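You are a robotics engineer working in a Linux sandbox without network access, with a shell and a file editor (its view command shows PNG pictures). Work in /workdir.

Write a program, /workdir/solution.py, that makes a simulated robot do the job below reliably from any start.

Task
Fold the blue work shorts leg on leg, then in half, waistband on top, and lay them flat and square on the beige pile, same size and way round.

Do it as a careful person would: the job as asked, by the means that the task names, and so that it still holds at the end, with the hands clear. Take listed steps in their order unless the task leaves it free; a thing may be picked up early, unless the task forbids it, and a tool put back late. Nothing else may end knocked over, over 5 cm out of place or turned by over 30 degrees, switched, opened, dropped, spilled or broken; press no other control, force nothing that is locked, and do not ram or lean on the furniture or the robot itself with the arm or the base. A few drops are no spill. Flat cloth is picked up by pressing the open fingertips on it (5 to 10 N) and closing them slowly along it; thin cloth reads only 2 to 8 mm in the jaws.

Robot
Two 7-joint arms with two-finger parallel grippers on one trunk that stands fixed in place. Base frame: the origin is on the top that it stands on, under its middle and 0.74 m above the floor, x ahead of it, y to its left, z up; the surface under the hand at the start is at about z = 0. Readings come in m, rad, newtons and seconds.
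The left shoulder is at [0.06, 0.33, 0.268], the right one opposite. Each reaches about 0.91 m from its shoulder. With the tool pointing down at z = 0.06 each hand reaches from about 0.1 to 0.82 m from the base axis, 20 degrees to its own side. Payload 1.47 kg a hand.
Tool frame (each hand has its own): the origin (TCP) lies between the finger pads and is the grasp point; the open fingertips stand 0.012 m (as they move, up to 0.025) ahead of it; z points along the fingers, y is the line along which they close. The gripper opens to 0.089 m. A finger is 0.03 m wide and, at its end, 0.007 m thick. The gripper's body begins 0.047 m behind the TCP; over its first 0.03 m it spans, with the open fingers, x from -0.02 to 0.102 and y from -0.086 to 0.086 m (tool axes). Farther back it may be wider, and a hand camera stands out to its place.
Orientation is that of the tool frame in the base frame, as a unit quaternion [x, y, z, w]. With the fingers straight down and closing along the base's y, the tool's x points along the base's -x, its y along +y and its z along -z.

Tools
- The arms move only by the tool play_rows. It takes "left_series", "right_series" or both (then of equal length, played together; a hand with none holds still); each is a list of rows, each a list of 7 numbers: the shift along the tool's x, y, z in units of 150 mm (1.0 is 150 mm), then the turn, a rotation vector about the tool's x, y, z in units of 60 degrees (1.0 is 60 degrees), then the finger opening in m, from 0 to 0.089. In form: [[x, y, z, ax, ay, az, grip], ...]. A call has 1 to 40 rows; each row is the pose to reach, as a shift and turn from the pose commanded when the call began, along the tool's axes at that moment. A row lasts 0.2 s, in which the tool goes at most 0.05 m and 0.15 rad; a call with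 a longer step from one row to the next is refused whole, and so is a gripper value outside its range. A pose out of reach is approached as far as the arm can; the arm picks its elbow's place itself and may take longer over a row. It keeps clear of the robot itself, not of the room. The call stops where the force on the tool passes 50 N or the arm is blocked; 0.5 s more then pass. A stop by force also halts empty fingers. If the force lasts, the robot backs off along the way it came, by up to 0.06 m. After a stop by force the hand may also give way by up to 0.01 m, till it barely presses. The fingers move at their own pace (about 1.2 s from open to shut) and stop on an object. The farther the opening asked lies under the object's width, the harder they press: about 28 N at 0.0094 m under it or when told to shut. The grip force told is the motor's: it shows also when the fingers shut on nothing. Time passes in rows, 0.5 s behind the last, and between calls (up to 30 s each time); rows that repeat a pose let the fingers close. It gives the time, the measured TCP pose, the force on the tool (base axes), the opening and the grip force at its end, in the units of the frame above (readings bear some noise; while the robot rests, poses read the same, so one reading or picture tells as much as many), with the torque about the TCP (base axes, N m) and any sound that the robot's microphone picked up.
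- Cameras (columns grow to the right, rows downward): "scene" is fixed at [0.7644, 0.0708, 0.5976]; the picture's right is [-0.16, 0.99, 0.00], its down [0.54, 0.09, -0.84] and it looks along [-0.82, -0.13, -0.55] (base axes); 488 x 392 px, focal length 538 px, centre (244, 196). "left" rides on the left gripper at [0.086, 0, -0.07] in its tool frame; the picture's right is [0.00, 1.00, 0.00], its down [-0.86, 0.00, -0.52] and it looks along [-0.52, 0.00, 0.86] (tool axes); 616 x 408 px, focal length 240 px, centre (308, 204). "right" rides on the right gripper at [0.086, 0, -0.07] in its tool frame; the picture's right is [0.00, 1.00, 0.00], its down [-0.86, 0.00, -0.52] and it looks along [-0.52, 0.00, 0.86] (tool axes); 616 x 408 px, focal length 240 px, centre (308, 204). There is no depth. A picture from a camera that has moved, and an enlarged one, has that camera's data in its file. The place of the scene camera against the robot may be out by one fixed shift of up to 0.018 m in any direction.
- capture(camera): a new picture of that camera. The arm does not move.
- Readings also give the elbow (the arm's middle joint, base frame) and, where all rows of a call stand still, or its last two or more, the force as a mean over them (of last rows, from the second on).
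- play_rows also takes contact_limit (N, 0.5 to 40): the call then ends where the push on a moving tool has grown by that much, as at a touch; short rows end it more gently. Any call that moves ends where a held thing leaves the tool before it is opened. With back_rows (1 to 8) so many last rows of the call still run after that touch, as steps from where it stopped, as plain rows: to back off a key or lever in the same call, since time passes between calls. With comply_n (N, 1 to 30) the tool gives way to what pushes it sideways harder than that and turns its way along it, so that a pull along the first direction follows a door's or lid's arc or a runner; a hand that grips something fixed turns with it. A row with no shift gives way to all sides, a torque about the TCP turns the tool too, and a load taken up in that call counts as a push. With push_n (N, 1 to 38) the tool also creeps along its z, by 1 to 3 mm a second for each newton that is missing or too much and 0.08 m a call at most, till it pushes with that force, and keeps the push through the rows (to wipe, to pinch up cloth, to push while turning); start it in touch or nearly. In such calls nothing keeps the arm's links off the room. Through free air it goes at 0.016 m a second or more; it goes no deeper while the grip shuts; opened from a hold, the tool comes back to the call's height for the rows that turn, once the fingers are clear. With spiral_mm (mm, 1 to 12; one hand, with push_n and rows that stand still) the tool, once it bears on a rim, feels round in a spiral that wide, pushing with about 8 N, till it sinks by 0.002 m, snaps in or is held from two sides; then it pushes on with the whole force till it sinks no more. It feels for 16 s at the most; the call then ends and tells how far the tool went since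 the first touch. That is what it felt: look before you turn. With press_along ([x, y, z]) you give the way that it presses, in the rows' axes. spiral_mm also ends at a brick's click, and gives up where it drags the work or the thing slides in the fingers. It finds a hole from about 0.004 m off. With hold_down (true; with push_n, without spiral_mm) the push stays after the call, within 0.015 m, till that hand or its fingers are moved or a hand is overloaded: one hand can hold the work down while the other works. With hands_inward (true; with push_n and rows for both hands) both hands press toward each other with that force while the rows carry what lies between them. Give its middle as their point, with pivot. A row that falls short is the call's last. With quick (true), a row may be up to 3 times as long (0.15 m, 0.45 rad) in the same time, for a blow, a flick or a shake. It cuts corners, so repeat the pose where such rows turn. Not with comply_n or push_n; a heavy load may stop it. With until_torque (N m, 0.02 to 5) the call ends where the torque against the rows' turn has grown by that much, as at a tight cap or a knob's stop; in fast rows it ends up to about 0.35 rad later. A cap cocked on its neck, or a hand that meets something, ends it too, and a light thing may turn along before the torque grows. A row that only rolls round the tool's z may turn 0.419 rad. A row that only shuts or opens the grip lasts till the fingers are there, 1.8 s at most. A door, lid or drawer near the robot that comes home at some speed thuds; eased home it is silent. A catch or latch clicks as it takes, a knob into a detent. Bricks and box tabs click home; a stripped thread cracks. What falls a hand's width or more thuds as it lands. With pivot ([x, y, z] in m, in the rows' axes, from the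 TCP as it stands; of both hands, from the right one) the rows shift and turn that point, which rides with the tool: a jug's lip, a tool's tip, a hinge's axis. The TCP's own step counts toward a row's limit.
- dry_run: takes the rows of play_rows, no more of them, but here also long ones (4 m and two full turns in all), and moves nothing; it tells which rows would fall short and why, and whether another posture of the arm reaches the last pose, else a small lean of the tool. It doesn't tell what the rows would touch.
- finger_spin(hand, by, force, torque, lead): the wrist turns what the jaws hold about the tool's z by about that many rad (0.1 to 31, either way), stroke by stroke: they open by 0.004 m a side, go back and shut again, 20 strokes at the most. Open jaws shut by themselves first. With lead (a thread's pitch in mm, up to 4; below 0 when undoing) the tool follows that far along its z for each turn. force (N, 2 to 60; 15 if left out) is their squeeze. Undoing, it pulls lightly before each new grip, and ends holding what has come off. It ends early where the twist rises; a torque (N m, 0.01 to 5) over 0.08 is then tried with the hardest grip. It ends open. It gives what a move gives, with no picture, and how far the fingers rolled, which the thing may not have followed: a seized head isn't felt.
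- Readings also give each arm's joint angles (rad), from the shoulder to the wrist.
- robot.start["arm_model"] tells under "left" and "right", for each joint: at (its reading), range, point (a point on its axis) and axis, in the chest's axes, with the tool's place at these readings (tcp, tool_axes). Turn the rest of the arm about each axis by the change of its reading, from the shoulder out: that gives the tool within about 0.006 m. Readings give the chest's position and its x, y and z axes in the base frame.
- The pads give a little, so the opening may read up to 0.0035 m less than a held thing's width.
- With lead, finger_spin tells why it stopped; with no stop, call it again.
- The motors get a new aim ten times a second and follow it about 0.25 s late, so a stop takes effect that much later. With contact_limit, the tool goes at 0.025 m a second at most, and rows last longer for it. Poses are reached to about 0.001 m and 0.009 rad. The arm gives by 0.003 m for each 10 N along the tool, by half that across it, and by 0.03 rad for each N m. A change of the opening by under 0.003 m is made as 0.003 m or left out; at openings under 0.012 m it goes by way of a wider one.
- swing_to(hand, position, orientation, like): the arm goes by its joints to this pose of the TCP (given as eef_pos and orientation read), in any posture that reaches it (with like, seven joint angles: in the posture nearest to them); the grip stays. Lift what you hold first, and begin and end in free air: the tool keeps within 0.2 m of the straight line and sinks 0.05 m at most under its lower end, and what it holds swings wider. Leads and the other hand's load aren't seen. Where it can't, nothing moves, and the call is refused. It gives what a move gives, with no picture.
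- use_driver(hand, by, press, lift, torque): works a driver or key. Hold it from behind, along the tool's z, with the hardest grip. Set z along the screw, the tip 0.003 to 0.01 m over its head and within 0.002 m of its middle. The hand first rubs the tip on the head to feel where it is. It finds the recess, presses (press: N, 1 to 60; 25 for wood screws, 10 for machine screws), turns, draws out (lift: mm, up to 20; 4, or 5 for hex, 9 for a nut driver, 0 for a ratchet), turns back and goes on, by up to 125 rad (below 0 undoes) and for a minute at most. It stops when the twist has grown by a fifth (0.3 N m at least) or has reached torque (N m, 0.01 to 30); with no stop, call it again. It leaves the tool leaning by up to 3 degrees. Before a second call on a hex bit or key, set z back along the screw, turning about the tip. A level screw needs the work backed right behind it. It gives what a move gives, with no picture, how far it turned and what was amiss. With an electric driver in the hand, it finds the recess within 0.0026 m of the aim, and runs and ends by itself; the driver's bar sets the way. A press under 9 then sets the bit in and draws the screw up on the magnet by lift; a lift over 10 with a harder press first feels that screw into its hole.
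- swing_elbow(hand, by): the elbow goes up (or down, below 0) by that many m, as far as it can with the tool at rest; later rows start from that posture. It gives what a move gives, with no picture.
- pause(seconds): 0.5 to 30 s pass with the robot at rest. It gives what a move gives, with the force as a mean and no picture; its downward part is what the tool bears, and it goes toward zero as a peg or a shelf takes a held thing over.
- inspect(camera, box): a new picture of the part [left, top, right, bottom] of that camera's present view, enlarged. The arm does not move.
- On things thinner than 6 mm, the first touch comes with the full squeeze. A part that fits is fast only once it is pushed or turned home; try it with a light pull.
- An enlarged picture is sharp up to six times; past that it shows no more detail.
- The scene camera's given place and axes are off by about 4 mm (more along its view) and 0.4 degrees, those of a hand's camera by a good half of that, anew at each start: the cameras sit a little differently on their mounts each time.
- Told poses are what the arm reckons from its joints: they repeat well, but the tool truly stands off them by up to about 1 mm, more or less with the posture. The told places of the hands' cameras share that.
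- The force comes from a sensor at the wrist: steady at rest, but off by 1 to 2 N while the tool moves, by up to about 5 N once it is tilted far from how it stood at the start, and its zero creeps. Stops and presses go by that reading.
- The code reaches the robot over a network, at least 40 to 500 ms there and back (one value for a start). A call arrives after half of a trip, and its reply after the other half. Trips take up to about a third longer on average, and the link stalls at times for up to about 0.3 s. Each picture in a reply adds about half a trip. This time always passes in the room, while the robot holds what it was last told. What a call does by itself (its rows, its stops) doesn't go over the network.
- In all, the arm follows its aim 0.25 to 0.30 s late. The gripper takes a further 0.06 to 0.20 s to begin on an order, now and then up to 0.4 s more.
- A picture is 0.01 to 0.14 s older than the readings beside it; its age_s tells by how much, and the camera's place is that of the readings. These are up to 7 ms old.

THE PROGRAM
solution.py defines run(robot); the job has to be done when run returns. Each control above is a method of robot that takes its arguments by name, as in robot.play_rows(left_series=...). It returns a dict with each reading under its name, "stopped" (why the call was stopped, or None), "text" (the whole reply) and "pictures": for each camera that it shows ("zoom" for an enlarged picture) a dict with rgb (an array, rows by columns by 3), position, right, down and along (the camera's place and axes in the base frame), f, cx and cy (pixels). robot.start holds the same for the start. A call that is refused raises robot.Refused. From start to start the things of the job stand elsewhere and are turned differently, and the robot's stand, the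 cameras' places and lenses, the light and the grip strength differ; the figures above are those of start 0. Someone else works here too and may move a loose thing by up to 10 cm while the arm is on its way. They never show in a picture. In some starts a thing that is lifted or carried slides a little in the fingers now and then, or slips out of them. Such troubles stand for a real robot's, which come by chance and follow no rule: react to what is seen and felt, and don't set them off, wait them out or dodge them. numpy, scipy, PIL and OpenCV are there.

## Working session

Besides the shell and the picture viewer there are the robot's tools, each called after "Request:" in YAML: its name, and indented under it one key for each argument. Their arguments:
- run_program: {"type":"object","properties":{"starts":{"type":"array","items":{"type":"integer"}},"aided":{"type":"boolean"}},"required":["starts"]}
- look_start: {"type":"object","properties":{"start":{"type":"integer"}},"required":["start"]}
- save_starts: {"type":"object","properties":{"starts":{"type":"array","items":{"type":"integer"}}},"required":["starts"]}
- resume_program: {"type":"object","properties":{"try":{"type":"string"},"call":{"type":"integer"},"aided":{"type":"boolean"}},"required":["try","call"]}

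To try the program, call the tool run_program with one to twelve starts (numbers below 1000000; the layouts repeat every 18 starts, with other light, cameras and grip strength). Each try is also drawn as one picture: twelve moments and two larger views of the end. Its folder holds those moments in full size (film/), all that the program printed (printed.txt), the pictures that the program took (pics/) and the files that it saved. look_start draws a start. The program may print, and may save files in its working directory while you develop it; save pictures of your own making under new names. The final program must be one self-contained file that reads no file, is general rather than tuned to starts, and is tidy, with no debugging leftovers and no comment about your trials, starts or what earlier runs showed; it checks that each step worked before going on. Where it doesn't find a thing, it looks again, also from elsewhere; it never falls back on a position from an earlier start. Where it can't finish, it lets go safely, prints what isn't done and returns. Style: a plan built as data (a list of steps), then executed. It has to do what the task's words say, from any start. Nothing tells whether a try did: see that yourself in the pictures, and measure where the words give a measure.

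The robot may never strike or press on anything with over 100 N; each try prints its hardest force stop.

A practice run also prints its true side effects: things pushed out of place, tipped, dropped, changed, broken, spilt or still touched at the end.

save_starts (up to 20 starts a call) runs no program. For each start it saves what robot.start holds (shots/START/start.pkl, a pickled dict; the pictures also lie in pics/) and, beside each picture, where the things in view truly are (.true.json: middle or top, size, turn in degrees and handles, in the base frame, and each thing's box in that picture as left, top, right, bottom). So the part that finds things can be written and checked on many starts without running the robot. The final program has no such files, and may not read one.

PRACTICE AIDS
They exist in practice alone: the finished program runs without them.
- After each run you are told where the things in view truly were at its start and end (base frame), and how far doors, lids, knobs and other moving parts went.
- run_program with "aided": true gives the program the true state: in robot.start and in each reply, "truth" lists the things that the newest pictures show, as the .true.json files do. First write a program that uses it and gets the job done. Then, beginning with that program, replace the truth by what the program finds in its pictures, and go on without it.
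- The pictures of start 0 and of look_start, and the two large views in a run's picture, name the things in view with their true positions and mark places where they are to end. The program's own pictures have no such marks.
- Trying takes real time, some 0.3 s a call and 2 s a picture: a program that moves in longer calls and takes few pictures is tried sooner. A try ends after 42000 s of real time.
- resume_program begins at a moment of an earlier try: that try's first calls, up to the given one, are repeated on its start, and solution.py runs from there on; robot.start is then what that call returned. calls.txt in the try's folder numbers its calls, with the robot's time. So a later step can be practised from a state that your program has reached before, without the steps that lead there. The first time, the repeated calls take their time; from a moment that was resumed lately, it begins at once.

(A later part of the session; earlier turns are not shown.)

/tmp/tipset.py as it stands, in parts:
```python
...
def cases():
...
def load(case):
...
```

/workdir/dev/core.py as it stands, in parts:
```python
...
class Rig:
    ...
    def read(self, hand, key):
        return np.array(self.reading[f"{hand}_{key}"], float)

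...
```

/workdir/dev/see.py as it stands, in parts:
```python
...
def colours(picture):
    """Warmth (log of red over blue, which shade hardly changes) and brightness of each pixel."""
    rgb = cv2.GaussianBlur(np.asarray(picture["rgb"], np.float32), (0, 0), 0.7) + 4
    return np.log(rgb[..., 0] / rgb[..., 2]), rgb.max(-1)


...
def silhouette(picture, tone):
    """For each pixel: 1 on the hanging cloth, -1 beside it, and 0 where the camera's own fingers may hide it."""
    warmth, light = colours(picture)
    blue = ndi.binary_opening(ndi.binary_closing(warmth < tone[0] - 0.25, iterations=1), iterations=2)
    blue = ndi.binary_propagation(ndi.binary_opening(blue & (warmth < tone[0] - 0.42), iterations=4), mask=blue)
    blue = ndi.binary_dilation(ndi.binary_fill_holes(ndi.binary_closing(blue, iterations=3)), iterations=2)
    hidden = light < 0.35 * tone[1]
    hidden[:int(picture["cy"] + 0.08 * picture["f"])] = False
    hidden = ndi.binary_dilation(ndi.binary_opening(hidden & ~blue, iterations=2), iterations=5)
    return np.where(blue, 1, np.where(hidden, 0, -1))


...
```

```bash
cd /workdir; sed -n 1,300p dev/job.py
```

```text
from see import *

TIPS = 0.025
CAMERA = np.array([0.086, 0.0, -0.07])
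HANG = 0.86
WAIST = SEAM[0, 1]
FLAT = np.r_[SEAM, [(LENGTH, 0.045), (CROTCH, 0.0), (LENGTH, -0.045)], SEAM[::-1] * [1, -1]]
MOST_TROUBLES, MOST_SECONDS = 14, 1300


def handed(origin, angle):
    """A Frame whose second coordinate counts toward the left hand's side."""
    return Frame(origin, angle, 1.0 if math.cos(angle) > 0 else -1.0)


def inward(mask, tip):
    """The way from a corner into the cloth."""
    points = GRID[mask]
    near = points[np.linalg.norm(points - tip, axis=1) < 0.06]
    return unit((near if len(near) else points).mean(0) - tip)


class Job:
    def __init__(self, robot):
        self.rig = Rig(robot)
        self.arm = self.rig.arm
        self.held = set()
        self.pile = self.loose_corner = None
        self.picks = self.lays = self.folds = 0

    def note(self, *a):
        pass

    # ------------------------------------------------------------ looking
    def view_pose(self, xy, height, pitch=0.28):
        """The pose that puts a hand's camera over a place, looking nearly straight down."""
        pose = np.r_[xy, height, pitch, 0.0, 0.0]
        pose[:3] -= matrix(pose) @ CAMERA
        return pose

    def pile_box(self):
        return Box(self.pile.at((FOLD / 2, 0.147)), self.pile.axis, (FOLD, 0.295))

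    def pile_view(self):
        return self.view_pose(self.pile_box().middle + [0.06, -0.03 * SIDE[self.near]], 0.47, 0.22)

    def find_pile(self):
        rig = self.rig
        for hand in HANDS:
            rig.tuck(hand)
        for x, y, height in ((0.43, 0.16, 0.57), (0.35, 0.21, 0.6), (0.52, 0.2, 0.5)):
            order = sorted(HANDS, key=lambda h: SIDE[h] * rig.where(h)[1])
            rig.swing_both({h: self.view_pose([x, y * SIDE[h]], height, 0.3) for h in order})
            self.pictures = {h: rig.picture(h) for h in HANDS}
            self.tone = {h: table_tone(p) for h, p in self.pictures.items()}
            self.table = find_table(self.pictures, self.tone)
            fits = [fit_outline(pile_mask(p, self.tone[h], self.table), FOLDED, (1.0, -1.0)) for h, p in self.pictures.items()]
            pile, misfit = min(fits, key=lambda fit: fit[1])
            if misfit < 0.012:
                return pile
        raise Trouble("the beige pile is not in view")

    def look_round(self):
        """Finds the table, the pile, the free part of the table and the shorts."""
        self.pile = self.find_pile()
        middle = self.pile_box().middle
        self.near = "left" if middle[1] > 0 else "right"
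        self.free = OTHER[self.near]
        k = int(np.argmax(self.table.size))
        along = [self.table.axis, left_of(self.table.axis)][k]
        along = along * np.sign(along @ (middle - self.table.middle))
        limit = along @ self.table.middle + self.table.size[k] / 2 - 0.08
        for arm in self.arm.values():
            arm.overhang = along, limit
        self.rig.tucked = {h for h in HANDS if limit - along @ self.arm[h].shoulder[:2] < 0.2}
        points = GRID[::8, ::8].reshape(-1, 2)
        points = points[(points[:, 0] > 0.3) & (abs(points[:, 1]) < 0.31)]
        room = np.minimum(self.table.inside(points), -self.pile_box().inside(points))
        self.spot = points[room > room.max() - 0.02].mean(0) + [0.04, 0.0]
        self.mask = cloth_mask(self.pictures[self.free], self.tone[self.free], self.table, 0.03)
        self.note("round", self.table.middle, self.table.size, self.pile.origin, self.pile.angle, self.pile.side, self.spot, along, limit, self.rig.tucked)
        self.rig.swing_both({self.near: self.pile_view()})

    def survey(self, about):
        """Lifts the empty hands and looks down on the shorts with one and on the pile with the other."""
        rig, near, free = self.rig, self.near, self.free
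        above = [np.clip(about[0] + 0.02, 0.35, 0.5), np.clip(about[1], -0.3, 0.3)]
        goals = {near: self.pile_view(), free: self.view_pose(above, 0.68)}
        goals[free][1] -= SIDE[near] * max(0.3 - SIDE[near] * (goals[near][1] - goals[free][1]), 0)
        low = {h: p for h in HANDS if (p := rig.where(h))[2] < 0.13}
        if low:
            rig.move({h: [rig.shifted(h, [0.0, 0.0, 0.035]), rig.shifted(h, [max(0.26 - p[0], 0), 0.0, 0.14 - p[2]])]
                      for h, p in low.items()}, 0.22)
        rig.swing_both(goals)
        self.pictures = {h: rig.picture(h) for h in (free, near)}
        self.beige = pile_mask(self.pictures[near], self.tone[near], self.table)
        pile, misfit = fit_outline(self.beige, FOLDED, (self.pile.side,))
        if misfit < 0.006:
            self.pile = pile
        ground = np.interp(self.pile_box().inside(GRID), [-0.06, 0.0], [0.0, PILE_TOP])
        self.mask = cloth_mask(self.pictures[free], self.tone[free], self.table, ground + 0.008)
        self.note("survey", area(self.mask), self.pile.origin, self.pile.angle, misfit)

    def find_shorts(self):
        for shift in ((0.0, 0.0), (0.15, 0.2), (0.15, -0.2)):
            self.survey(self.spot + shift)
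            if area(self.mask) > 0.01:
                return
        raise Trouble("the blue shorts are not in view")

    def find_hips(self):
        hips, misfit = fit_outline(self.mask, HIPS)
        self.note("hips", misfit, hips and (hips.origin, hips.angle))
        if misfit > 0.018 or abs(hips.axis[0]) < 0.4:
            raise Trouble("the waistband does not lie flat")
        return handed(hips.origin, hips.angle)

    def waist_corner(self, frame, side):
        """Where the waistband ends on that side of a Frame, in the Frame's coordinates."""
        local = frame.local(GRID[self.mask])
        local = local[np.linalg.norm(local - (0.0, side * WAIST), axis=1) < 0.055]
        if not len(local):
            raise Trouble("an end of the waistband is tucked in")
        corner = local[np.argmax(local @ [-1.0, side])]
        self.note("corner", corner)
        return corner

    def edges(self, frame, along):
        """Between which second coordinates of a Frame the cloth lies at that distance from the waist."""
        local = frame.local(GRID[self.mask])
        across = local[abs(local[:, 0] - along) < 0.012, 1]
        if len(across) < 100:
            raise Trouble("the legs are not where they were laid")
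        return np.percentile(across, [0.5, 99.5])

    # ------------------------------------------------------------ grasping
    def reach(self, hand, point):
        return np.linalg.norm(np.asarray(point)[..., :2] - self.arm[hand].shoulder[:2], axis=-1)

    def span(self):
        return np.linalg.norm(self.rig.where("left")[:3] - self.rig.where("right")[:3])

    def closing(self, hand, point, way):
        """The point, and the easier of the two yaws at which the fingers close along that way there."""
        bearing = self.arm[hand].bearing(point)
        return point, bearing + wrap(2 * (heading(way) + math.pi / 2 - bearing)) / 2

    def floor(self, point):
        return PILE_TOP if self.pile_box().inside(point) > -0.03 else 0.0

    def pinch(self, spots, width=0.05, above=0.007, force=7):
        """Presses open fingertips on the cloth and closes them along it, again if they catch nothing.

        spots: hand -> (point, yaw)."""
        rig, ways = self.rig, {}
        for hand, (point, yaw) in spots.items():
            rig.grip[hand] = width
            ways[hand] = [self.arm[hand].pose([*point, z + self.floor(point)], yaw, True) for z in (0.1, TIPS + above)]
        rig.move({h: w[:1] for h, w in ways.items()}, 0.45)
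        for attempt in range(3):
            rig.move({h: w[1:] for h, w in ways.items()}, 0.15)
            widths = [width] * 3 + list(np.linspace(width, 0.014, round(width / 0.012))) + [0.0]
            rig.play({h: [rig.where(h)] * len(widths) for h in ways}, {h: widths for h in ways}, push_n=force + attempt)
            self.note("pinch", {h: (rig.read(h, "eef_pos"), rig.read(h, "wrist_force"), 1000 * rig.read(h, "width")) for h in spots})
            self.held |= set(ways)
            ways = {h: w for h, w in ways.items() if not 0.001 < rig.read(h, "width") < 0.03}
            if not ways:
                return
            width = min(width + 0.01, OPEN)
            self.release(ways, width)
        self.release(spots)
        raise Trouble("the pinch did not catch the cloth")

    def check_hold(self):
        if any(self.rig.read(h, "width") < 0.001 for h in self.held):
            raise Trouble("the cloth slipped out")

    def release(self, hands, width=0.05, stroke=None):
        """Opens the fingers; a level stroke then flattens what stood up between them."""
        self.held -= set(hands)
        self.rig.set_grips({h: width for h in hands})
        if stroke is not None:
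            self.rig.move({h: [self.rig.shifted(h, [*stroke, 0.0])] for h in hands}, 0.1)

    # ------------------------------------------------------------ unfolding in the air
    def hang_pose(self, hand):
        shoulder = self.arm[hand].shoulder[:2]
        out = self.spot - shoulder
        return self.arm[hand].pose([*(shoulder + unit(out) * np.clip(np.linalg.norm(out), 0.36, 0.6)), HANG])

    def side_pose(self, hand, point, lean=1.35):
        """Fingers nearly level and pointing at the other arm's side, with the camera under them."""
        return np.r_[point[:2], max(point[2], 0.17), 0.0, -SIDE[hand] * lean, SIDE[hand] * math.pi / 2]

    def pick_up(self):
        """Lifts the shorts by a corner known to be loose, or else by a broad outlying lobe, another one each time."""
        if area(self.mask) < 0.01:
            self.find_shorts()
        depth = depth_map(self.mask)
        if self.loose_corner is not None:
            points = GRID[depth > min(0.012, 0.6 * depth.max())]
            score = -np.linalg.norm(points - self.loose_corner, axis=1)
        else:
            points = GRID[depth > min(0.02 if self.picks else 0.036, 0.6 * depth.max())]
            out = points - GRID[self.mask].mean(0)
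            score = np.linalg.norm(out, axis=1) + 0.3 * min(self.picks, 1) * out @ toward(2.4 * self.picks)
        self.loose_corner, self.picks = None, self.picks + 1
        score -= 5 * np.maximum(0.04 - self.table.inside(points), 0)
        score -= 5 * np.max([np.maximum(r + 0.07 - np.linalg.norm(points - c, axis=1), 0) for c, r in POSTS], axis=0)
        score -= 5 * np.maximum(0.165 - np.linalg.norm(points - MAST, axis=1), 0)
        scores = {h: score - 5 * np.maximum(abs(self.reach(h, points) - 0.44) - 0.26, 0) - 0.15 * (h == self.near) for h in HANDS}
        hand = max(HANDS, key=lambda h: scores[h].max())
        point = points[scores[hand].argmax()]
        self.rig.make_room(hand, point)
        self.rig.swing_both({hand: self.arm[hand].pose([*point, 0.2])})
        self.pinch({hand: (point, self.arm[hand].bearing(point))}, 0.05, 0.015)
        self.hoist(hand)

    def hoist(self, hand):
        up, top = self.rig.where(hand), self.hang_pose(hand)
        up[2] = max(up[2], 0.22)
        self.rig.make_room(hand, top)
        self.rig.move({hand: [up, self.arm[hand].pose([*top[:2], max(0.5, up[2])]), top]}, 0.3, ease=True)
        self.check_hold()

    def find_tip(self, hand, height):
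        """The lowest point of the hanging cloth, carved out of side views of the free hand's camera."""
        rig, top = self.rig, self.rig.where(OTHER[hand])
        axis = top[:2] + 0.02 * top[3:5]
        voxels = np.stack(np.meshgrid(*(np.arange(c - 0.17, c + 0.17, 0.005) for c in axis),
                                      np.arange(0.08, top[2] - 0.25, 0.005), indexing="ij"), -1).astype(np.float32)
        seen, empty = np.zeros(voxels.shape[:3], int), np.zeros(voxels.shape[:3], bool)

        def carve():
            picture = rig.picture(hand)
            state = np.pad(silhouette(picture, self.tone[hand]), 1)
            pixels = np.rint(project(picture, voxels)).astype(int) + 1
            state = state[np.clip(pixels[..., 1], 0, len(state) - 1), np.clip(pixels[..., 0], 0, state.shape[1] - 1)]
            seen[state > 0] += 1
            empty[state < 0] = True

        def lowest():
            solid = largest((seen >= 2) & ~empty)
            if solid.sum() < 100:
                return None
            bottom = np.flatnonzero(solid.any((0, 1)))[0]
            labels = ndi.label(solid[..., bottom:bottom + 6])[0]
            tip = labels == np.bincount(labels[..., 0][labels[..., 0] > 0]).argmax()
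            return np.r_[voxels[..., bottom:bottom + 6, :][tip].mean(0)[:2], voxels[0, 0, bottom, 2]]

        rig.grip[hand] = OPEN
        for shift in (0.19, -0.06):
            rig.move({hand: [self.side_pose(hand, [axis[0] + shift, axis[1] + 0.25 * SIDE[hand], height], 1.25)]}, 0.4)
            carve()
        tip = lowest()
        self.note("tip1", tip)
        if tip is None:
            return None
        rig.move({hand: [self.side_pose(hand, [tip[0], axis[1] + 0.25 * SIDE[hand], tip[2] + 0.03]),
                         self.side_pose(hand, tip + [0.0, 0.14 * SIDE[hand], 0.02])]}, 0.3)
        carve()
        return lowest()

    def take_lowest(self, hand, height):
        """Brings the jaws up round the lowest point of the hanging cloth and shuts them. Tells whether they hold."""
        rig, side = self.rig, SIDE[hand]
        tip = self.find_tip(hand, height)
        self.note("tip2", tip)
        if tip is None:
            return False
        way = ((0.08, -0.025), (-0.008, -0.025), (-0.008, 0.021))
        rig.move({hand: [self.side_pose(hand, tip + [0.0, y * side, z]) for y, z in way]}, 0.15)
        rig.set_grips({hand: 0.0})
        self.note("took", 1000 * rig.read(hand, "width"))
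        if rig.read(hand, "width") > 0.001:
            self.held.add(hand)
            return True
        rig.grip[hand] = OPEN
        rig.move({hand: [self.side_pose(hand, tip + [0.0, 0.22 * side, 0.03])]}, 0.3)
        return False

    def hand_over(self, hand):
        """The hands change places round a wheel, which keeps the cloth from winding on the fingers or whipping:
        the one with the lowest corner goes up, and the other comes down and lets go."""
        other, low, top = OTHER[hand], self.rig.where(hand), self.hang_pose(hand)
        radius = min(self.span() / 2 - 0.035, 0.24)
        first, last = (low[:3] + self.rig.where(other)[:3]) / 2, top[:3] - [0.0, 0.0, radius]
        rising, sinking = [], []
        for share in (0.25, 0.5, 0.75):
            out, down = math.sin(math.pi * share), math.cos(math.pi * share)
            hub = first + share * (last - first) + [0.08 * out, 0.0, 0.0]
            spoke = radius * np.array([0.35 * out, 0.93 * out * SIDE[hand], -down])
            rising.append(np.r_[hub + spoke, low[3:] + share * (top[3:] - low[3:])])
            sinking.append(self.arm[other].pose(hub - spoke))
        end = self.side_pose(other, last - [-0.03, 0.15 * SIDE[hand], radius - 0.02], 0.9)
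        sinking[-1][3:] = (sinking[-2][3:] + end[3:]) / 2
        self.rig.move({hand: [*rising, top], other: [*sinking, end]}, 0.27, ease=True)
        self.check_hold()
        self.release([other], OPEN)
```

```bash
cd /workdir; sed -n 300,600p dev/job.py; cat dev/exp.py; cat /tmp/tipeval.py
```

```text
    def hang_by_hems(self):
        """Takes the lowest corner again and again until the hands hold the two corners that are farthest apart."""
        if not self.held:
            self.pick_up()
        height, misses = 0.4, 0
        for _ in range(7):
            self.check_hold()
            holder, = self.held
            self.taker = OTHER[holder]
            if self.take_lowest(self.taker, height):
                self.note("span", self.span())
                if self.span() > 0.605:
                    return
                self.hand_over(self.taker)
                height = 0.33
            else:
                misses += 1
                top = self.rig.where(holder)
                top[5] = self.arm[holder].bearing(top) + (1.1, -1.1, 0.0)[misses % 3 - 1]
                self.rig.move({holder: [top]}, 0.15, ease=True)
        self.release(set(self.held), OPEN)
        raise Trouble("the hem corners were not found")

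    # ------------------------------------------------------------ laying out
    def place(self, about, half, body, spots):
        """Where to lay cloth held 2 * half wide so that it trails roughly along the heading about: on the table, off
        the pile and the robot, and with some spots in reach. A spot is a place on the cloth, the hands that will go
        there, and how much it matters that it is on the table and that it is clear of the pile."""
        best, pile = (-np.inf, None), self.pile_box()
        origins = GRID[::6, ::6].reshape(-1, 2)
        origins = origins[(origins[:, 0] > 0.1) & (origins[:, 0] < 0.66) & (abs(origins[:, 1]) < 0.4)]
        track = [((along, SIDE[h] * half), [h], 0, 0) for h in HANDS for along in (0.0, 0.15)]
        for turn in np.radians(np.arange(-50, 51, 5)):
            turned = handed(np.zeros(2), about + turn)
            cloth = origins[:, None] + turned.at(body)
            posts = np.min([np.linalg.norm(cloth - c, axis=-1) - r for c, r in POSTS], axis=0)
            score = (0.7 * (self.table.inside(cloth) > 0) - 3.0 * (pile.inside(cloth) > -0.01) - 8.0 * (posts < 0.02)).mean(1)
            for local, hands, weight, clear in spots + track:
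                point = origins + turned.at(local)
                on_pile = pile.inside(point)
                score -= weight * np.maximum(0.05 - self.table.inside(point), 0)
                score -= clear * np.maximum(0.06 - abs(on_pile), 0.04 * (on_pile > 0))
                for hand in hands:
                    out = self.reach(hand, point)
                    nearest = np.interp(SIDE[hand] * point[:, 1], [-0.12, 0.05], [0.21, 0.12])
                    farthest, easiest = (0.68, 0.28) if weight else (0.76, 0.22)
                    faults = [0.18 - out, out - farthest, nearest - point[:, 0], 0.12 * (easiest - out)]
                    score -= 10 * np.maximum(faults, 0).sum(0)
            for hand in HANDS:
                score -= 2 * np.maximum(self.reach(hand, origins + turned.at((0.38, SIDE[hand] * half))) - 0.7, 0)
            score -= 0.2 * abs(turn)
            if score.max() > best[0]:
                best = (score.max(), handed(origins[score.argmax()], about + turn))
        self.note("place", best[0], best[1].origin, best[1].angle)
        return best[1]

    def pair(self, frame, along, half, height):
        """Poses for both hands on a level line across a handed Frame, each turned to that line as in self.turns."""
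        return {h: self.arm[h].pose([*frame.at((along, SIDE[h] * half)), height], heading(frame.across) + self.turns[h])
                for h in HANDS}

    def keep_turns(self):
        line = heading(self.rig.where("left")[:2] - self.rig.where("right")[:2])
        self.turns = {h: self.rig.where(h)[5] - line for h in HANDS}

    def move_pairs(self, pairs, speed):
        self.rig.move({h: [p[h] for p in pairs] for h in HANDS}, speed, ease=True)
        self.check_hold()

    def tension(self, frame):
        return (self.rig.read("right", "wrist_force") - self.rig.read("left", "wrist_force"))[:2] @ frame.across / 2

    def stretch(self, frame, along, half, height, most):
        """Parts the hands until the cloth between them is taut; gives half their distance."""
        while half < most and self.tension(frame) < 2.5:
            half += 0.01 if self.tension(frame) < 0.9 else 0.005
            self.rig.move({h: [p] for h, p in self.pair(frame, along, half, height).items()}, 0.1)
            self.check_hold()
            self.note("stretch", half, self.tension(frame))
        return half - 0.002 * max(self.tension(frame) - 2.5, 0)

    def lay(self, frame, half, depth):
        """Draws the cloth that hangs depth deep between the hands onto the table, so that it trails along frame."""

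        def in_reach(along):
            points = {h: frame.at((along, SIDE[h] * half)) for h in HANDS}
            return all(0.12 < self.reach(h, p) < 0.74 and p[0] > 0.135 for h, p in points.items())

        start = next(filter(in_reach, np.arange(depth + 0.08, 0.25, -0.01)), 0.25)
        end = max(self.floor(frame.at((along, side * half))) for along in (-0.03, 0.0, 0.05) for side in (-1, 1)) + TIPS + 0.012
        way = ((start - 0.04, min(start - 0.1, depth)), (0.12, end + 0.055), (0.0, end))
        self.move_pairs([self.pair(frame, start, half, depth + 0.05)], 0.25)
        self.move_pairs([self.pair(frame, along, half, height) for along, height in way], 0.2)

    def spread_by_hems(self):
        body = fill(np.array([(0, 0.32), (0.36, 0.17), (0.36, -0.17), (0, -0.32)]))
        spots = [((0.35, s * 0.17), [h], 8, 8) for h, s in SIDE.items()] + [((0, s * 0.3), [], 1, 1) for s in (-1, 1)]
        frame = self.place(0.0, 0.32, body, spots)
        half = self.span() / 2 - 0.03
        self.turns = {h: 0.8 * SIDE[h] - math.pi / 2 for h in HANDS}
        goal = self.pair(frame, 0.24, half - 0.02, 0.46)
        via = {h: goal[h] + np.array([2, 2, 1, 2, 2, 2]) / 4 * (self.rig.where(h) - goal[h]) for h in HANDS}
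        self.move_pairs([via, goal, self.pair(frame, 0.24, half, 0.46)], 0.3)
        half = self.stretch(frame, 0.24, half, 0.46, 0.37) - 0.003
        self.lay(frame, half, 0.38)
        self.release(HANDS)
        self.loose_corner = frame.at((0.0, SIDE[self.taker] * half))
        self.survey(frame.at((0.2, 0)))
        self.find_hips()
        self.loose_corner, self.lays = None, 0

    def lay_by_waist(self):
        """Lifts the shorts by the side seams at the waistband and lays them down the same way round as the pile."""
        rig, hips = self.rig, self.find_hips()
        self.lays += 1
        points = {h: hips.at(self.waist_corner(hips, s) + (0.02, -0.007 * s)) for h, s in SIDE.items()}
        self.pinch({h: self.closing(h, p, hips.axis) for h, p in points.items()}, 0.055)
        self.keep_turns()
        seams = np.sign(self.pile.across[1])
        self.mover = mover = "right" if seams > 0 else "left"
        spots = [((-0.02, -0.17), [mover], 8, 8), ((-0.02, 0.0), [mover], 1, 1), ((-0.02, 0.17), [mover], 6, 6),
                 ((0.24, -0.26), [mover], 4, 4), ((0.4, 0.27), [mover], 0, 6),
                 ((0.24, 0.0), [mover], 8, 8), ((0.24, 0.25), [OTHER[mover]], 12, 12)]
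        frame = self.place(0.0 if self.pile.axis[0] > 0 else math.pi, 0.18, fill(FLAT) - (0.025, 0.0),
                           [((s, w * seams), *needs) for (s, w), *needs in spots])
        half, height = self.span() / 2 - 0.012, LENGTH + 0.07
        up, goal = {h: rig.shifted(h, [0.0, 0.0, 0.08]) for h in HANDS}, self.pair(frame, 0.2, half, height)
        via = {h: self.arm[h].pose([*(goal[h][:2] + up[h][:2]) / 2, 0.65 * height], (goal[h][5] + up[h][5]) / 2) for h in HANDS}
        self.move_pairs([up, via, goal], 0.25)
        half = self.stretch(frame, 0.2, half, height, 0.22)
        self.note("hang")
        self.lay(frame, half, LENGTH)
        self.release(HANDS, stroke=-0.04 * frame.axis)
        self.survey(frame.at((0.15, 0)))
        hips = self.find_hips()
        body = hips.at(fill(FLAT))
        covered = lookup(depth_map(self.mask), body[self.table.inside(body) > 0.02]) > -0.015
        self.note("covered", covered.mean(), self.edges(hips, 0.25))
        if covered.mean() < 0.965 - 0.015 * self.lays:
            raise Trouble("the legs do not lie flat")
        self.shorts = Frame(hips.origin, hips.angle, self.pile.side)

    # ------------------------------------------------------------ folding
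    def turn_over(self, point, way, end, end_way, stroke):
        """Pinches a corner at point and takes it over in an arc to end; the ways lead from the corner into the cloth."""
        rig, hand = self.rig, self.mover
        rig.make_room(hand, end)
        self.pinch({hand: self.closing(hand, point, way)})
        start = rig.where(hand)
        turn = wrap(2 * (heading(end_way) - heading(way))) / 2
        if abs(start[5] + turn - self.arm[hand].bearing(end)) > 2.2:
            turn -= math.copysign(math.pi, turn)
        radius = np.linalg.norm(end - start[:2]) / 2
        slack = -0.1 * self.shorts.local(end)[0] * self.shorts.axis
        path = []
        for share in np.linspace(0, 1, 9)[1:]:
            rise = math.sin(math.pi * share)
            over = start[:2] + (end - start[:2]) * (1 - math.cos(math.pi * share)) / 2 + rise * slack
            height = TIPS + 0.018 + 0.8 * radius * rise + share * self.floor(end - (stroke + 0.01) * end_way)
            path.append(self.arm[hand].pose([*over, height], start[5] + share * turn, share < 0.5))
        rig.move({hand: path}, 0.15, ease=True)
        self.check_hold()
        self.release([hand], stroke=-stroke * end_way)
        self.survey(self.shorts.at((0.15, 0)))

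    def fold_legs(self):
        """Turns one half over like a page: first its end of the waistband, then its hem."""
        shorts = self.shorts
        start, end = (self.waist_corner(shorts, side) for side in (-1, 1))
        goal = shorts.at((start[0] + 0.014, min(-start[1], end[1], WAIST) - 0.038))
        self.turn_over(shorts.at(start + (0.016, 0.018)), shorts.across, goal, -shorts.across, 0.048)

        seam = shorts.at(trace(SEAM))
        along = min(shorts.local(seam[self.table.inside(seam) > 0.03])[:, 0].max(), 0.38)
        hem = SEAM[-1] + (0.0, (self.edges(shorts, along)[1] - np.interp(along, *SEAM.T)) * LENGTH / along)
        lower_edge = shorts.at((FOLD, self.edges(shorts, FOLD - 0.01)[1]))
        points = GRID[self.mask]
        tip = points[np.argmin(shorts.local(points) @ [0.15, 1.0])]
        way, end_way = inward(self.mask, tip), -unit(shorts.axis + shorts.across)
        self.note("hem", shorts.local(tip), hem, shorts.local(lower_edge))
        self.turn_over(tip + 0.02 * way, way, shorts.at(hem - (0.032, 0.02)), end_way, 0.035)

        strip, misfit = fit_outline(self.mask, STRIP, (shorts.side,), shorts)
        self.note("strip", misfit, strip and (shorts.local(strip.origin), strip.angle - shorts.angle))
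        self.folds += 1
        if misfit > 0.003 + 0.002 * self.folds:
            raise Trouble("the legs do not lie on each other")
        if abs(shorts.local(strip.at(STRIP)) - STRIP).max() > 0.025:
            self.shorts = strip
        self.lower_edge = lower_edge

    def fold_onto_pile(self):
        """Lifts the shorts at the line of the fold, so that both halves hang together, and lays them on the pile."""
        shorts, pile, line = self.shorts, self.pile, FOLD - 0.006
        crease, seam = self.edges(shorts, line)
        both_legs = min(seam, shorts.local(self.lower_edge)[1], 2 * crease + 0.545 - seam)
        self.note("edges", crease, seam, shorts.local(self.lower_edge), both_legs)
        grips = np.array([crease + 0.02, both_legs - 0.032])
        here = handed(shorts.at((line, grips.mean())), shorts.angle)
        there = handed(pile.at((0.0, grips.mean() + 0.132 - (crease + seam) / 2)), pile.angle)
        half = np.ptp(grips) / 2

        def twist(hand):
            return max(abs(wrap(heading(SIDE[hand] * f.across) - self.arm[hand].bearing(f.at((along, SIDE[hand] * half)))))
                       for f, along in ((here, 0.0), (there, 0.0), (there, line)))

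        # The cameras would meet between the hands, so the hand that can do it more easily turns its camera outward.
        spots = {h: self.closing(h, here.at((0.0, s * half)), here.axis) for h, s in SIDE.items()}
        turned = min(HANDS, key=twist)
        spots[turned] = spots[turned][0], heading(SIDE[turned] * here.across)
        self.pinch(spots, 0.075, 0.011, 9)
        self.keep_turns()
        top = PILE_TOP + TIPS
        self.move_pairs([self.pair(here, 0.0, half, top + line + 0.04)], 0.15)
        self.note("hang", self.tension(here))
        self.move_pairs([self.pair(there, -0.035, half, top + line + 0.03)], 0.15)
        self.note("there", self.tension(there))
        way = ((0.01, line - 0.03), (FOLD - 0.07, 0.06), (FOLD - 0.03, 0.018))
        self.move_pairs([self.pair(there, along, half, top + height) for along, height in way], 0.12)
        self.release(HANDS)

    def check_result(self):
        """Compares the outline of the folded shorts with the place and the outline of the pile."""
        self.survey(self.spot)
        mask = cloth_mask(self.pictures[self.near], self.tone[self.near], self.table, PILE_TOP + 0.012)
        misfit = fit_outline(mask, FOLDED, (self.pile.side,), self.pile)[1]
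        self.note("fit", misfit, area(mask), area(self.beige))
        if misfit > 0.012 or area(self.beige) > 0.012:
            raise Trouble("the shorts do not lie folded on the pile")
        edges = np.percentile(self.pile.local(GRID[mask]), [0.2, 99.8], axis=0) - [(0.0, 0.0), (0.27, 0.3)]
        self.note("result", edges.T.ravel())
        if abs(edges).max() > 0.02:
            raise Trouble(f"an edge of the shorts is {100 * abs(edges).max():.1f} cm off the pile's")

    # ------------------------------------------------------------ after trouble
    def recover(self):
        """Gets from any state to one from which a step of the plan can begin, and gives that step."""
        self.rig.duck()
        if self.pile is None:
            return Job.look_round
        kept = {h for h in self.held if self.rig.read(h, "width") > 0.001}
        if len(kept) == 2:
            kept = {max(HANDS, key=lambda h: self.rig.where(h)[2] - 0.1 * (h == self.near))}
        if len(kept) < 2:
            self.release(set(HANDS) - kept, OPEN)
        if kept:
            self.hoist(*kept)
            return Job.hang_by_hems
        self.find_shorts()
        with suppress(Trouble):
            hips = self.find_hips()
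            for side in (-1, 1):
                self.waist_corner(hips, side)
            if self.lays < 3:
                return Job.lay_by_waist
        return Job.hang_by_hems

    def let_go(self):
        """Lowers what is held over the free part of the table, opens the hands and lifts them."""
        with suppress(Trouble, self.rig.robot.Refused):
            if self.held:
                self.rig.move({h: [self.arm[h].pose([*self.spot + (0.0, 0.15 * SIDE[h]), 0.15])] for h in self.held}, 0.2)
        with suppress(Trouble, self.rig.robot.Refused):
            self.release(HANDS, OPEN)
            self.rig.move({h: [np.r_[(p := self.rig.where(h))[:2], max(p[2], 0.25), p[3:]]] for h in HANDS}, 0.2)


PLAN = [
    ("find the pile and the shorts", Job.look_round),
    ("unfold the shorts in the air", Job.hang_by_hems),
    ("spread them with the waistband flat", Job.spread_by_hems),
    ("lay them flat by the waistband", Job.lay_by_waist),
    ("fold leg on leg", Job.fold_legs),
    ("fold them in half and lay them on the pile", Job.fold_onto_pile),
    ("check that they lie square on the pile", Job.check_result),
]


def run(robot):
    job, actions = Job(robot), [action for _, action in PLAN]
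    step, troubles, troubled = 0, 0, False
    while step < len(PLAN):
        try:
            if troubled:
                job.note("==", "recover")
                step, troubled = actions.index(job.recover()), False
            print(f"{job.rig.reading['t']:.0f} s: {PLAN[step][0]}")
            job.note("==", actions[step].__name__)
            actions[step](job)
            step += 1
        except (Trouble, robot.Refused) as trouble:
            print(f"trouble: {trouble}")
            job.note("TROUBLE", trouble)
            troubles, troubled = troubles + (5 if "blocked" in str(trouble) else 1), True
            if troubles > MOST_TROUBLES or job.rig.reading["t"] > MOST_SECONDS:
                job.let_go()
                print("Not done: " + "; ".join(name for name, _ in PLAN[step:]))
                return
    print("Done: the shorts lie folded on the pile.")
import job as J
from job import *
from dbg import *
import glob, time
RESUME = None
exec(open("/workdir/dev/variants.py").read())
TAGS = dict(look_round="round", hang_by_hems="hang", spread_by_hems="wide", lay_by_waist="waist", fold_legs="legs", fold_onto_pile="pile", check_result="pile", recover="recover")
def note(self, *a):
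    spy = self.rig.robot
    if a[0] == "==": spy.tag = TAGS.get(a[1], a[1])
    spy.log(*a)
    if a[0] == "hang": self.rig.picture("scene")
    if a[0] == "survey" and getattr(spy, "n", None):
        d = {k: v for k, v in self.__dict__.items() if k not in ("rig", "arm", "pictures")}
        d["rig"] = {k: v for k, v in self.rig.__dict__.items() if k != "robot"}
        pickle.dump(d, open(f"state{spy.n:03d}.pk", "wb"))
Job.note = note
def load(spy, run, call):
    d = pickle.load(open(f"/workdir/runs/{run}/state{call:03d}.pk", "rb"))
    job, rig = Job.__new__(Job), Rig.__new__(Rig)
    rig.__dict__.update(d.pop("rig")); rig.robot = spy
    job.__dict__.update(loose_corner=None); job.__dict__.update(d); job.rig, job.arm = rig, rig.arm
    spy.n, spy.last = call, rig.reading
    return job
KEEP = {}
_check = Job.check_result
def check_result(self):
    _check(self)
    if not PAT or not hasattr(self.rig.robot, "n"): return
    try:
        rig, h = self.rig, self.near
        rig.robot.tag = "pat"; rig.grip[h] = 0.07
        for w in (0.06, 0.225):
            p, yaw = self.closing(h, self.pile.at((FOLD - 0.025, w)), self.pile.across)
            rig.move({h: [self.arm[h].pose([*p, 0.15], yaw, True), self.arm[h].pose([*p, 0.085], yaw, True)]}, 0.2)
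            rig.play({h: [rig.where(h)] * 8}, {h: [0.07] * 8}, push_n=8)
            rig.move({h: [self.arm[h].pose([*p, 0.13], yaw, True)]}, 0.1)
        self.survey(self.spot)
    except Exception: self.note(traceback.format_exc())
J.PLAN[-1] = (J.PLAN[-1][0], check_result)
def run(robot, dry=False):
    if dry != "mock" and "t" not in robot.start: robot.start["t"] = 0
    spy = robot if dry == "mock" else Spy(robot)
    J.MOST_SECONDS = LIMIT; t0 = time.time()
    try:
        for f in sorted(glob.glob(f"/workdir/dev/queue/{START}_*.py")) if dry != "mock" else ():
            try: os.rename(f, f + ".done")
            except OSError: continue
            text = open(f + ".done").read(); spy.log("trial", f, time.ctime(), "\n" + text)
            exec(text, dict(globals(), spy=spy)); break
        else: J.run(spy)
    except Exception: spy.log(traceback.format_exc()); print(traceback.format_exc())
    spy.log("end", time.ctime(), time.time() - t0, spy.truth)
from tipset import *
from multiprocessing import Pool
import os
def sil(picture,tone,a,b,dark,unk):
    warmth, light = colours(picture)
    need = np.interp(light / tone[1], [0.1, dark], [a, b])
    blue = ndi.binary_opening(ndi.binary_closing(warmth < tone[0] - need, iterations=1), iterations=2)
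    blue = ndi.binary_propagation(ndi.binary_opening(blue & (warmth < tone[0] - 0.42), iterations=4), mask=blue)
    blue = ndi.binary_dilation(ndi.binary_fill_holes(ndi.binary_closing(blue, iterations=3)), iterations=2)
    hidden = light < 0.35 * tone[1]
    hidden[:int(picture["cy"] + 0.08 * picture["f"])] &= (light < unk * tone[1])[:int(picture["cy"] + 0.08 * picture["f"])]
    hidden = ndi.binary_dilation(ndi.binary_opening(hidden & ~blue, iterations=2), iterations=5)
    return np.where(blue, 1, np.where(hidden, 0, -1))
V=eval(os.environ["V"])
def one(c):
    hand,P,tone,top,C=load(c)
    if not C: return None
    H=C[-1][C[-1][:,2].argmin()]
    axis = top[:2] + 0.02 * top[3:5]
    voxels = np.stack(np.meshgrid(*(np.arange(c - 0.15, c + 0.15, 0.005) for c in axis), np.arange(top[2]-0.735, top[2] - 0.3, 0.005), indexing="ij"), -1).astype(np.float32)
    PX=[np.rint(project(picture, voxels)).astype(int) + 1 for picture in P]; out=[]
    for v in V:
        seen, empty = np.zeros(voxels.shape[:3], int), np.zeros(voxels.shape[:3], bool)
        for picture,pixels in zip(P,PX):
            state = np.pad(sil(picture, tone,*v), 1)
            state = state[np.clip(pixels[..., 1], 0, len(state) - 1), np.clip(pixels[..., 0], 0, state.shape[1] - 1)]
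            seen[state > 0] += 1; empty[state < 0] = True
        solid = largest((seen >= 2) & ~empty)
        bottom = np.flatnonzero(solid.any((0, 1)))[0]
        labels = ndi.label(solid[..., bottom:bottom + 6])[0]
        tip = labels == np.bincount(labels[..., 0][labels[..., 0] > 0]).argmax()
        tip=np.r_[voxels[..., bottom:bottom + 6, :][tip].mean(0)[:2], voxels[0, 0, bottom, 2]]
        out.append((tip-H)*[1,SIDE[hand],1])
    return f"{c[0][14:]}/{c[1][2][:4]}",out
with Pool(2) as p: R=list(filter(None,p.map(one,[c for c in cases() if not(c[0].endswith('223') and int(c[1][0][1:4])>70)])))
E=np.array([r[1] for r in R]); S=np.linalg.norm(E*[1,.5,1.5],axis=-1)
for k,v in enumerate(V): print(v,'score',np.percentile(S[:,k],[50,75,90,97]),'n>.04',(S[:,k]>0.04).sum(),'z',np.percentile(E[:,k,2],[3,10,50,90,97]),'x',np.percentile(E[:,k,0],[5,50,95]),'y',np.percentile(E[:,k,1],[5,50,95]))
k=int(os.environ.get("K",-1))
for i in np.argsort(S[:,k])[-14:]: print(R[i][0],E[i,0],E[i,k])
```

```bash
cd /tmp; cat tipset.py; cat tipview.py; time V="[(0.25,0.25,0.5,0.0),(0.05,0.25,0.5,0.0),(0.1,0.2,0.4,0.0),(0.1,0.25,0.5,0.0),(0.05,0.2,0.5,0.0)]" K=1 python3 tipeval.py
```

```text
import sys,glob,re,pickle; sys.path.insert(0,'/workdir/dev')
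from job import *
np.set_printoptions(precision=3,suppress=True,linewidth=200)
def cases():
    out=[]
    for d in sorted(glob.glob('/workdir/runs/01[2-9]*')+glob.glob('/workdir/runs/02*')):
        try: L=open(d+'/log.txt').read().split('\n')
        except OSError: continue
        rounds=sorted(glob.glob(d+'/s*_round.pkl'))[:2]
        for i,l in enumerate(L):
            if '] tip2' not in l: continue
            names=[x.split()[3] for x in L[:i] if '] pic' in x and '_hang' in x and 'scene' not in x][-3:]
            if len(names)==3 and len(rounds)==2: out.append((d,names,rounds))
    return out
def load(case):
    d,names,rounds=case; hand=names[0].split('_')[1]
    P=[pickle.load(open(f'{d}/{n}.pkl','rb')) for n in names]
    tone=table_tone(pickle.load(open([r for r in rounds if '_'+hand+'_' in r][0],'rb')))
    last=P[0]['last']; o=OTHER[hand]
    top=as_pose(np.array(last[o+'_eef_pos']),Rot.from_quat(last[o+'_orientation']).as_matrix(),0)
    B=[[t for t in p['truth'] or [] if 'blue' in t['name']] for p in P]
    C=[np.array(b[0]['own_corners']) for b in B if b]
    return hand,P,tone,top,C
from tipset import *
want=[a.split('/') for a in sys.argv[1:]]; rows=[]
for c in cases():
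    if not any(c[0].endswith(r) and c[1][2].startswith(n) for r,n in want): continue
    hand,P,tone,top,C=load(c); row=[]
    for p,K in zip(P,C):
        im=np.array(p['rgb']).copy(); s=silhouette(p,tone)
        for v,col in((1,(255,0,0)),(0,(0,255,0))):
            cs=cv2.findContours((s==v).astype(np.uint8),cv2.RETR_LIST,cv2.CHAIN_APPROX_NONE)[0]; cv2.drawContours(im,cs,-1,col,1)
        for k,n in zip(project(p,K),'HHWW'): cv2.circle(im,tuple(map(int,k)),3,(255,255,0),-1); cv2.putText(im,n,tuple(map(int,k)),0,0.5,(255,255,0),1)
        row.append(im[::-1,::-1].copy())
    cv2.putText(row[0],c[0][14:]+' '+c[1][2],(4,16),0,0.5,(255,0,0),2); rows.append(np.hstack(row))
im=np.vstack(rows); cv2.imwrite('/tmp/m.png',im[...,::-1])
(0.25, 0.25, 0.5, 0.0) score [0.021 0.036 0.052 0.077] n>.04 22 z [-0.011 -0.001  0.007  0.022  0.037] x [-0.031 -0.009  0.023] y [-0.052 -0.005  0.064]
(0.05, 0.25, 0.5, 0.0) score [0.019 0.03  0.048 0.064] n>.04 14 z [-0.012 -0.002  0.004  0.013  0.028] x [-0.03  -0.008  0.022] y [-0.04  -0.007  0.061]
(0.1, 0.2, 0.4, 0.0) score [0.019 0.03  0.048 0.064] n>.04 14 z [-0.012 -0.003  0.004  0.013  0.028] x [-0.03  -0.007  0.022] y [-0.042 -0.007  0.062]
(0.1, 0.25, 0.5, 0.0) score [0.019 0.03  0.048 0.064] n>.04 15 z [-0.012 -0.002  0.004  0.013  0.028] x [-0.03  -0.008  0.022] y [-0.042 -0.007  0.061]
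(0.05, 0.2, 0.5, 0.0) score [0.019 0.03  0.048 0.064] n>.04 14 z [-0.012 -0.003  0.004  0.013  0.028] x [-0.029 -0.008  0.021] y [-0.041 -0.007  0.062]
020_start230/s029 [-0.03   0.054  0.004] [-0.03   0.054  0.004]
013_start160/s026 [-0.018  0.063  0.018] [-0.014  0.067  0.018]
012_start140/s026 [ 0.024 -0.052  0.022] [ 0.024 -0.052  0.022]
012_start129/s030 [ 0.019  0.085 -0.01 ] [ 0.019  0.084 -0.01 ]
018_start204/s108 [-0.019 -0.094 -0.001] [-0.018 -0.094 -0.001]
018_start209/s104 [0.055 0.094 0.004] [ 0.041  0.059 -0.001]
019_start191/s145 [ 0.026 -0.074 -0.011] [ 0.026 -0.073 -0.016]
012_start126/s047 [-0.026  0.076  0.016] [-0.025  0.075  0.016]
018_start206/s045 [ 0.023 -0.03   0.035] [ 0.021 -0.033  0.03 ]
018_start204/s131 [-0.019  0.06   0.031] [-0.019  0.06   0.031]
019_start187/s126 [-0.063 -0.014  0.007] [-0.064 -0.021  0.007]
019_start207/s125 [-0.021  0.103  0.057] [-0.024  0.134  0.032]
012_start126/s037 [ 0.002 -0.052 -0.054] [-0.028 -0.098 -0.069]
020_start228/s092 [-0.012  0.002  0.012] [-0.017  0.061  0.137]
real	0m45.691s
user	1m25.102s
sys	0m2.292s
```

```bash
cd /workdir; python3 - <<'E'
import re
p='/workdir/dev/see.py'; s=open(p).read()
s=s.replace("""    blue = ndi.binary_opening(ndi.binary_closing(warmth < tone[0] - 0.25, iterations=1), iterations=2)
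""","""    bluish = warmth < tone[0] - np.interp(light / tone[1], [0.1, 0.5], [0.07, 0.25])
    blue = ndi.binary_opening(ndi.binary_closing(bluish, iterations=1), iterations=2)
""")
open(p,'w').write(s)
E
cd /tmp; python3 tipview.py 020_start228/s092 012_start126/s037
```

```text
(no output)
```

View /tmp/m.png

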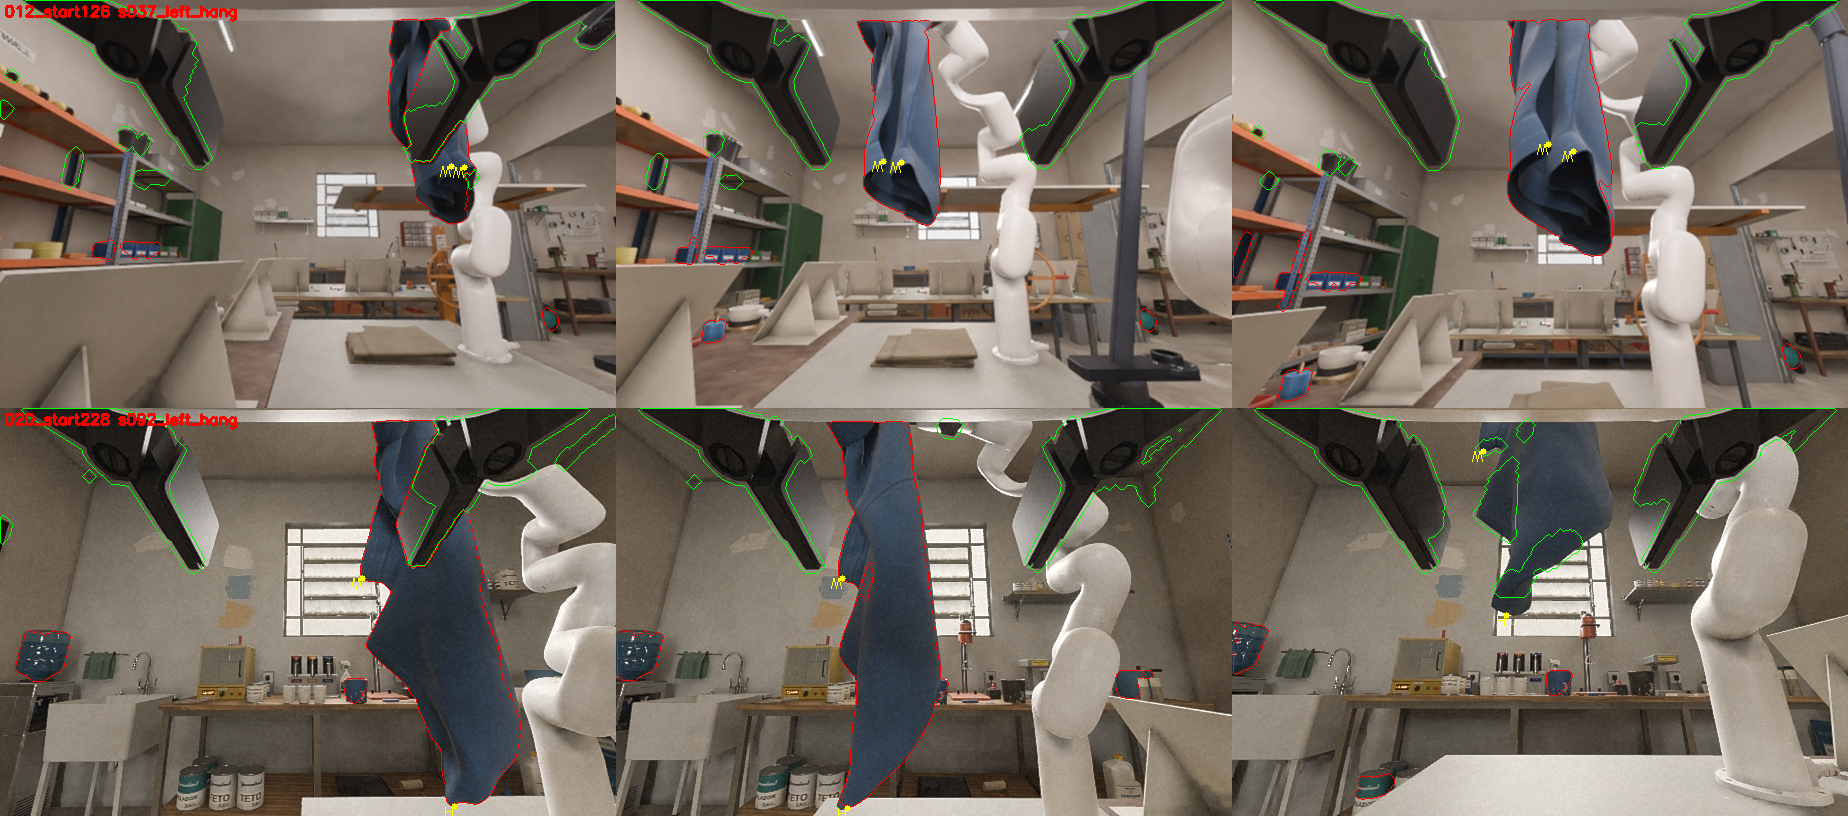

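```bash
cd /tmp; cat > /tmp/q.py <<'E'
from tipset import *
for c in cases():
    if c[0].endswith('020_start228') and c[1][2].startswith('s092'):
        hand,P,tone,top,C=load(c); print(tone)
        rows=[]
        for p in P:
            w,l=colours(p)
            a=np.clip((tone[0]-w)/0.8,0,1); 
            rows.append(np.vstack([cv2.applyColorMap((a*255).astype(np.uint8),cv2.COLORMAP_JET), np.array(p['rgb'])[...,::-1]])[::-1,::-1])
        cv2.imwrite('/tmp/m.png',np.hstack(rows))
        w,l=colours(P[2]); print((tone[0]-w)[260:380:12,280:360:8]); print((l/tone[1])[260:380:12,280:360:8])
E
python3 q.py
```

```text
(np.float64(0.09250000000000042), np.float32(187.9465))
[[ 0.018  0.284  0.327  0.358  0.406  0.425  0.427  0.151  0.025 -0.08 ]
 [ 0.358  0.349  0.402  0.39   0.424  0.425  0.338  0.049  0.028 -0.09 ]
 [ 0.385  0.397  0.424  0.388  0.439  0.388  0.303  0.205  0.348 -0.026]
 [ 0.382  0.41   0.434  0.402  0.41   0.343  0.222  0.184  0.335  0.345]
 [ 0.401  0.391  0.411  0.42   0.4    0.292  0.287  0.216  0.305  0.368]
 [ 0.43   0.425  0.459  0.434  0.401  0.349  0.271  0.208  0.324  0.366]
 [ 0.395  0.407  0.433  0.442  0.399  0.323  0.204  0.196  0.353  0.354]
 [ 0.379  0.369  0.424  0.382  0.36   0.238  0.203  0.214  0.329  0.118]
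 [ 0.365  0.384  0.399  0.394  0.344  0.264  0.164  0.215  0.25  -0.179]
 [ 0.287  0.361  0.404  0.376  0.299  0.251  0.114  0.219  0.203  0.227]]
[[0.672 0.328 0.318 0.34  0.346 0.374 0.398 0.417 1.322 0.836]
 [0.332 0.341 0.327 0.334 0.356 0.4   0.434 0.485 1.293 0.815]
 [0.361 0.35  0.366 0.402 0.411 0.445 0.445 0.342 0.312 0.655]
 [0.391 0.391 0.394 0.397 0.421 0.442 0.442 0.367 0.326 0.303]
 [0.387 0.374 0.386 0.403 0.392 0.41  0.376 0.321 0.318 0.313]
 [0.364 0.374 0.385 0.426 0.394 0.369 0.357 0.326 0.309 0.31 ]
 [0.388 0.4   0.405 0.412 0.386 0.355 0.397 0.314 0.331 0.321]
 [0.422 0.407 0.455 0.44  0.388 0.407 0.383 0.352 0.335 0.383]
 [0.455 0.446 0.428 0.436 0.429 0.38  0.371 0.357 0.353 0.606]
 [0.438 0.42  0.435 0.427 0.379 0.373 0.384 0.373 0.404 0.44 ]]
```

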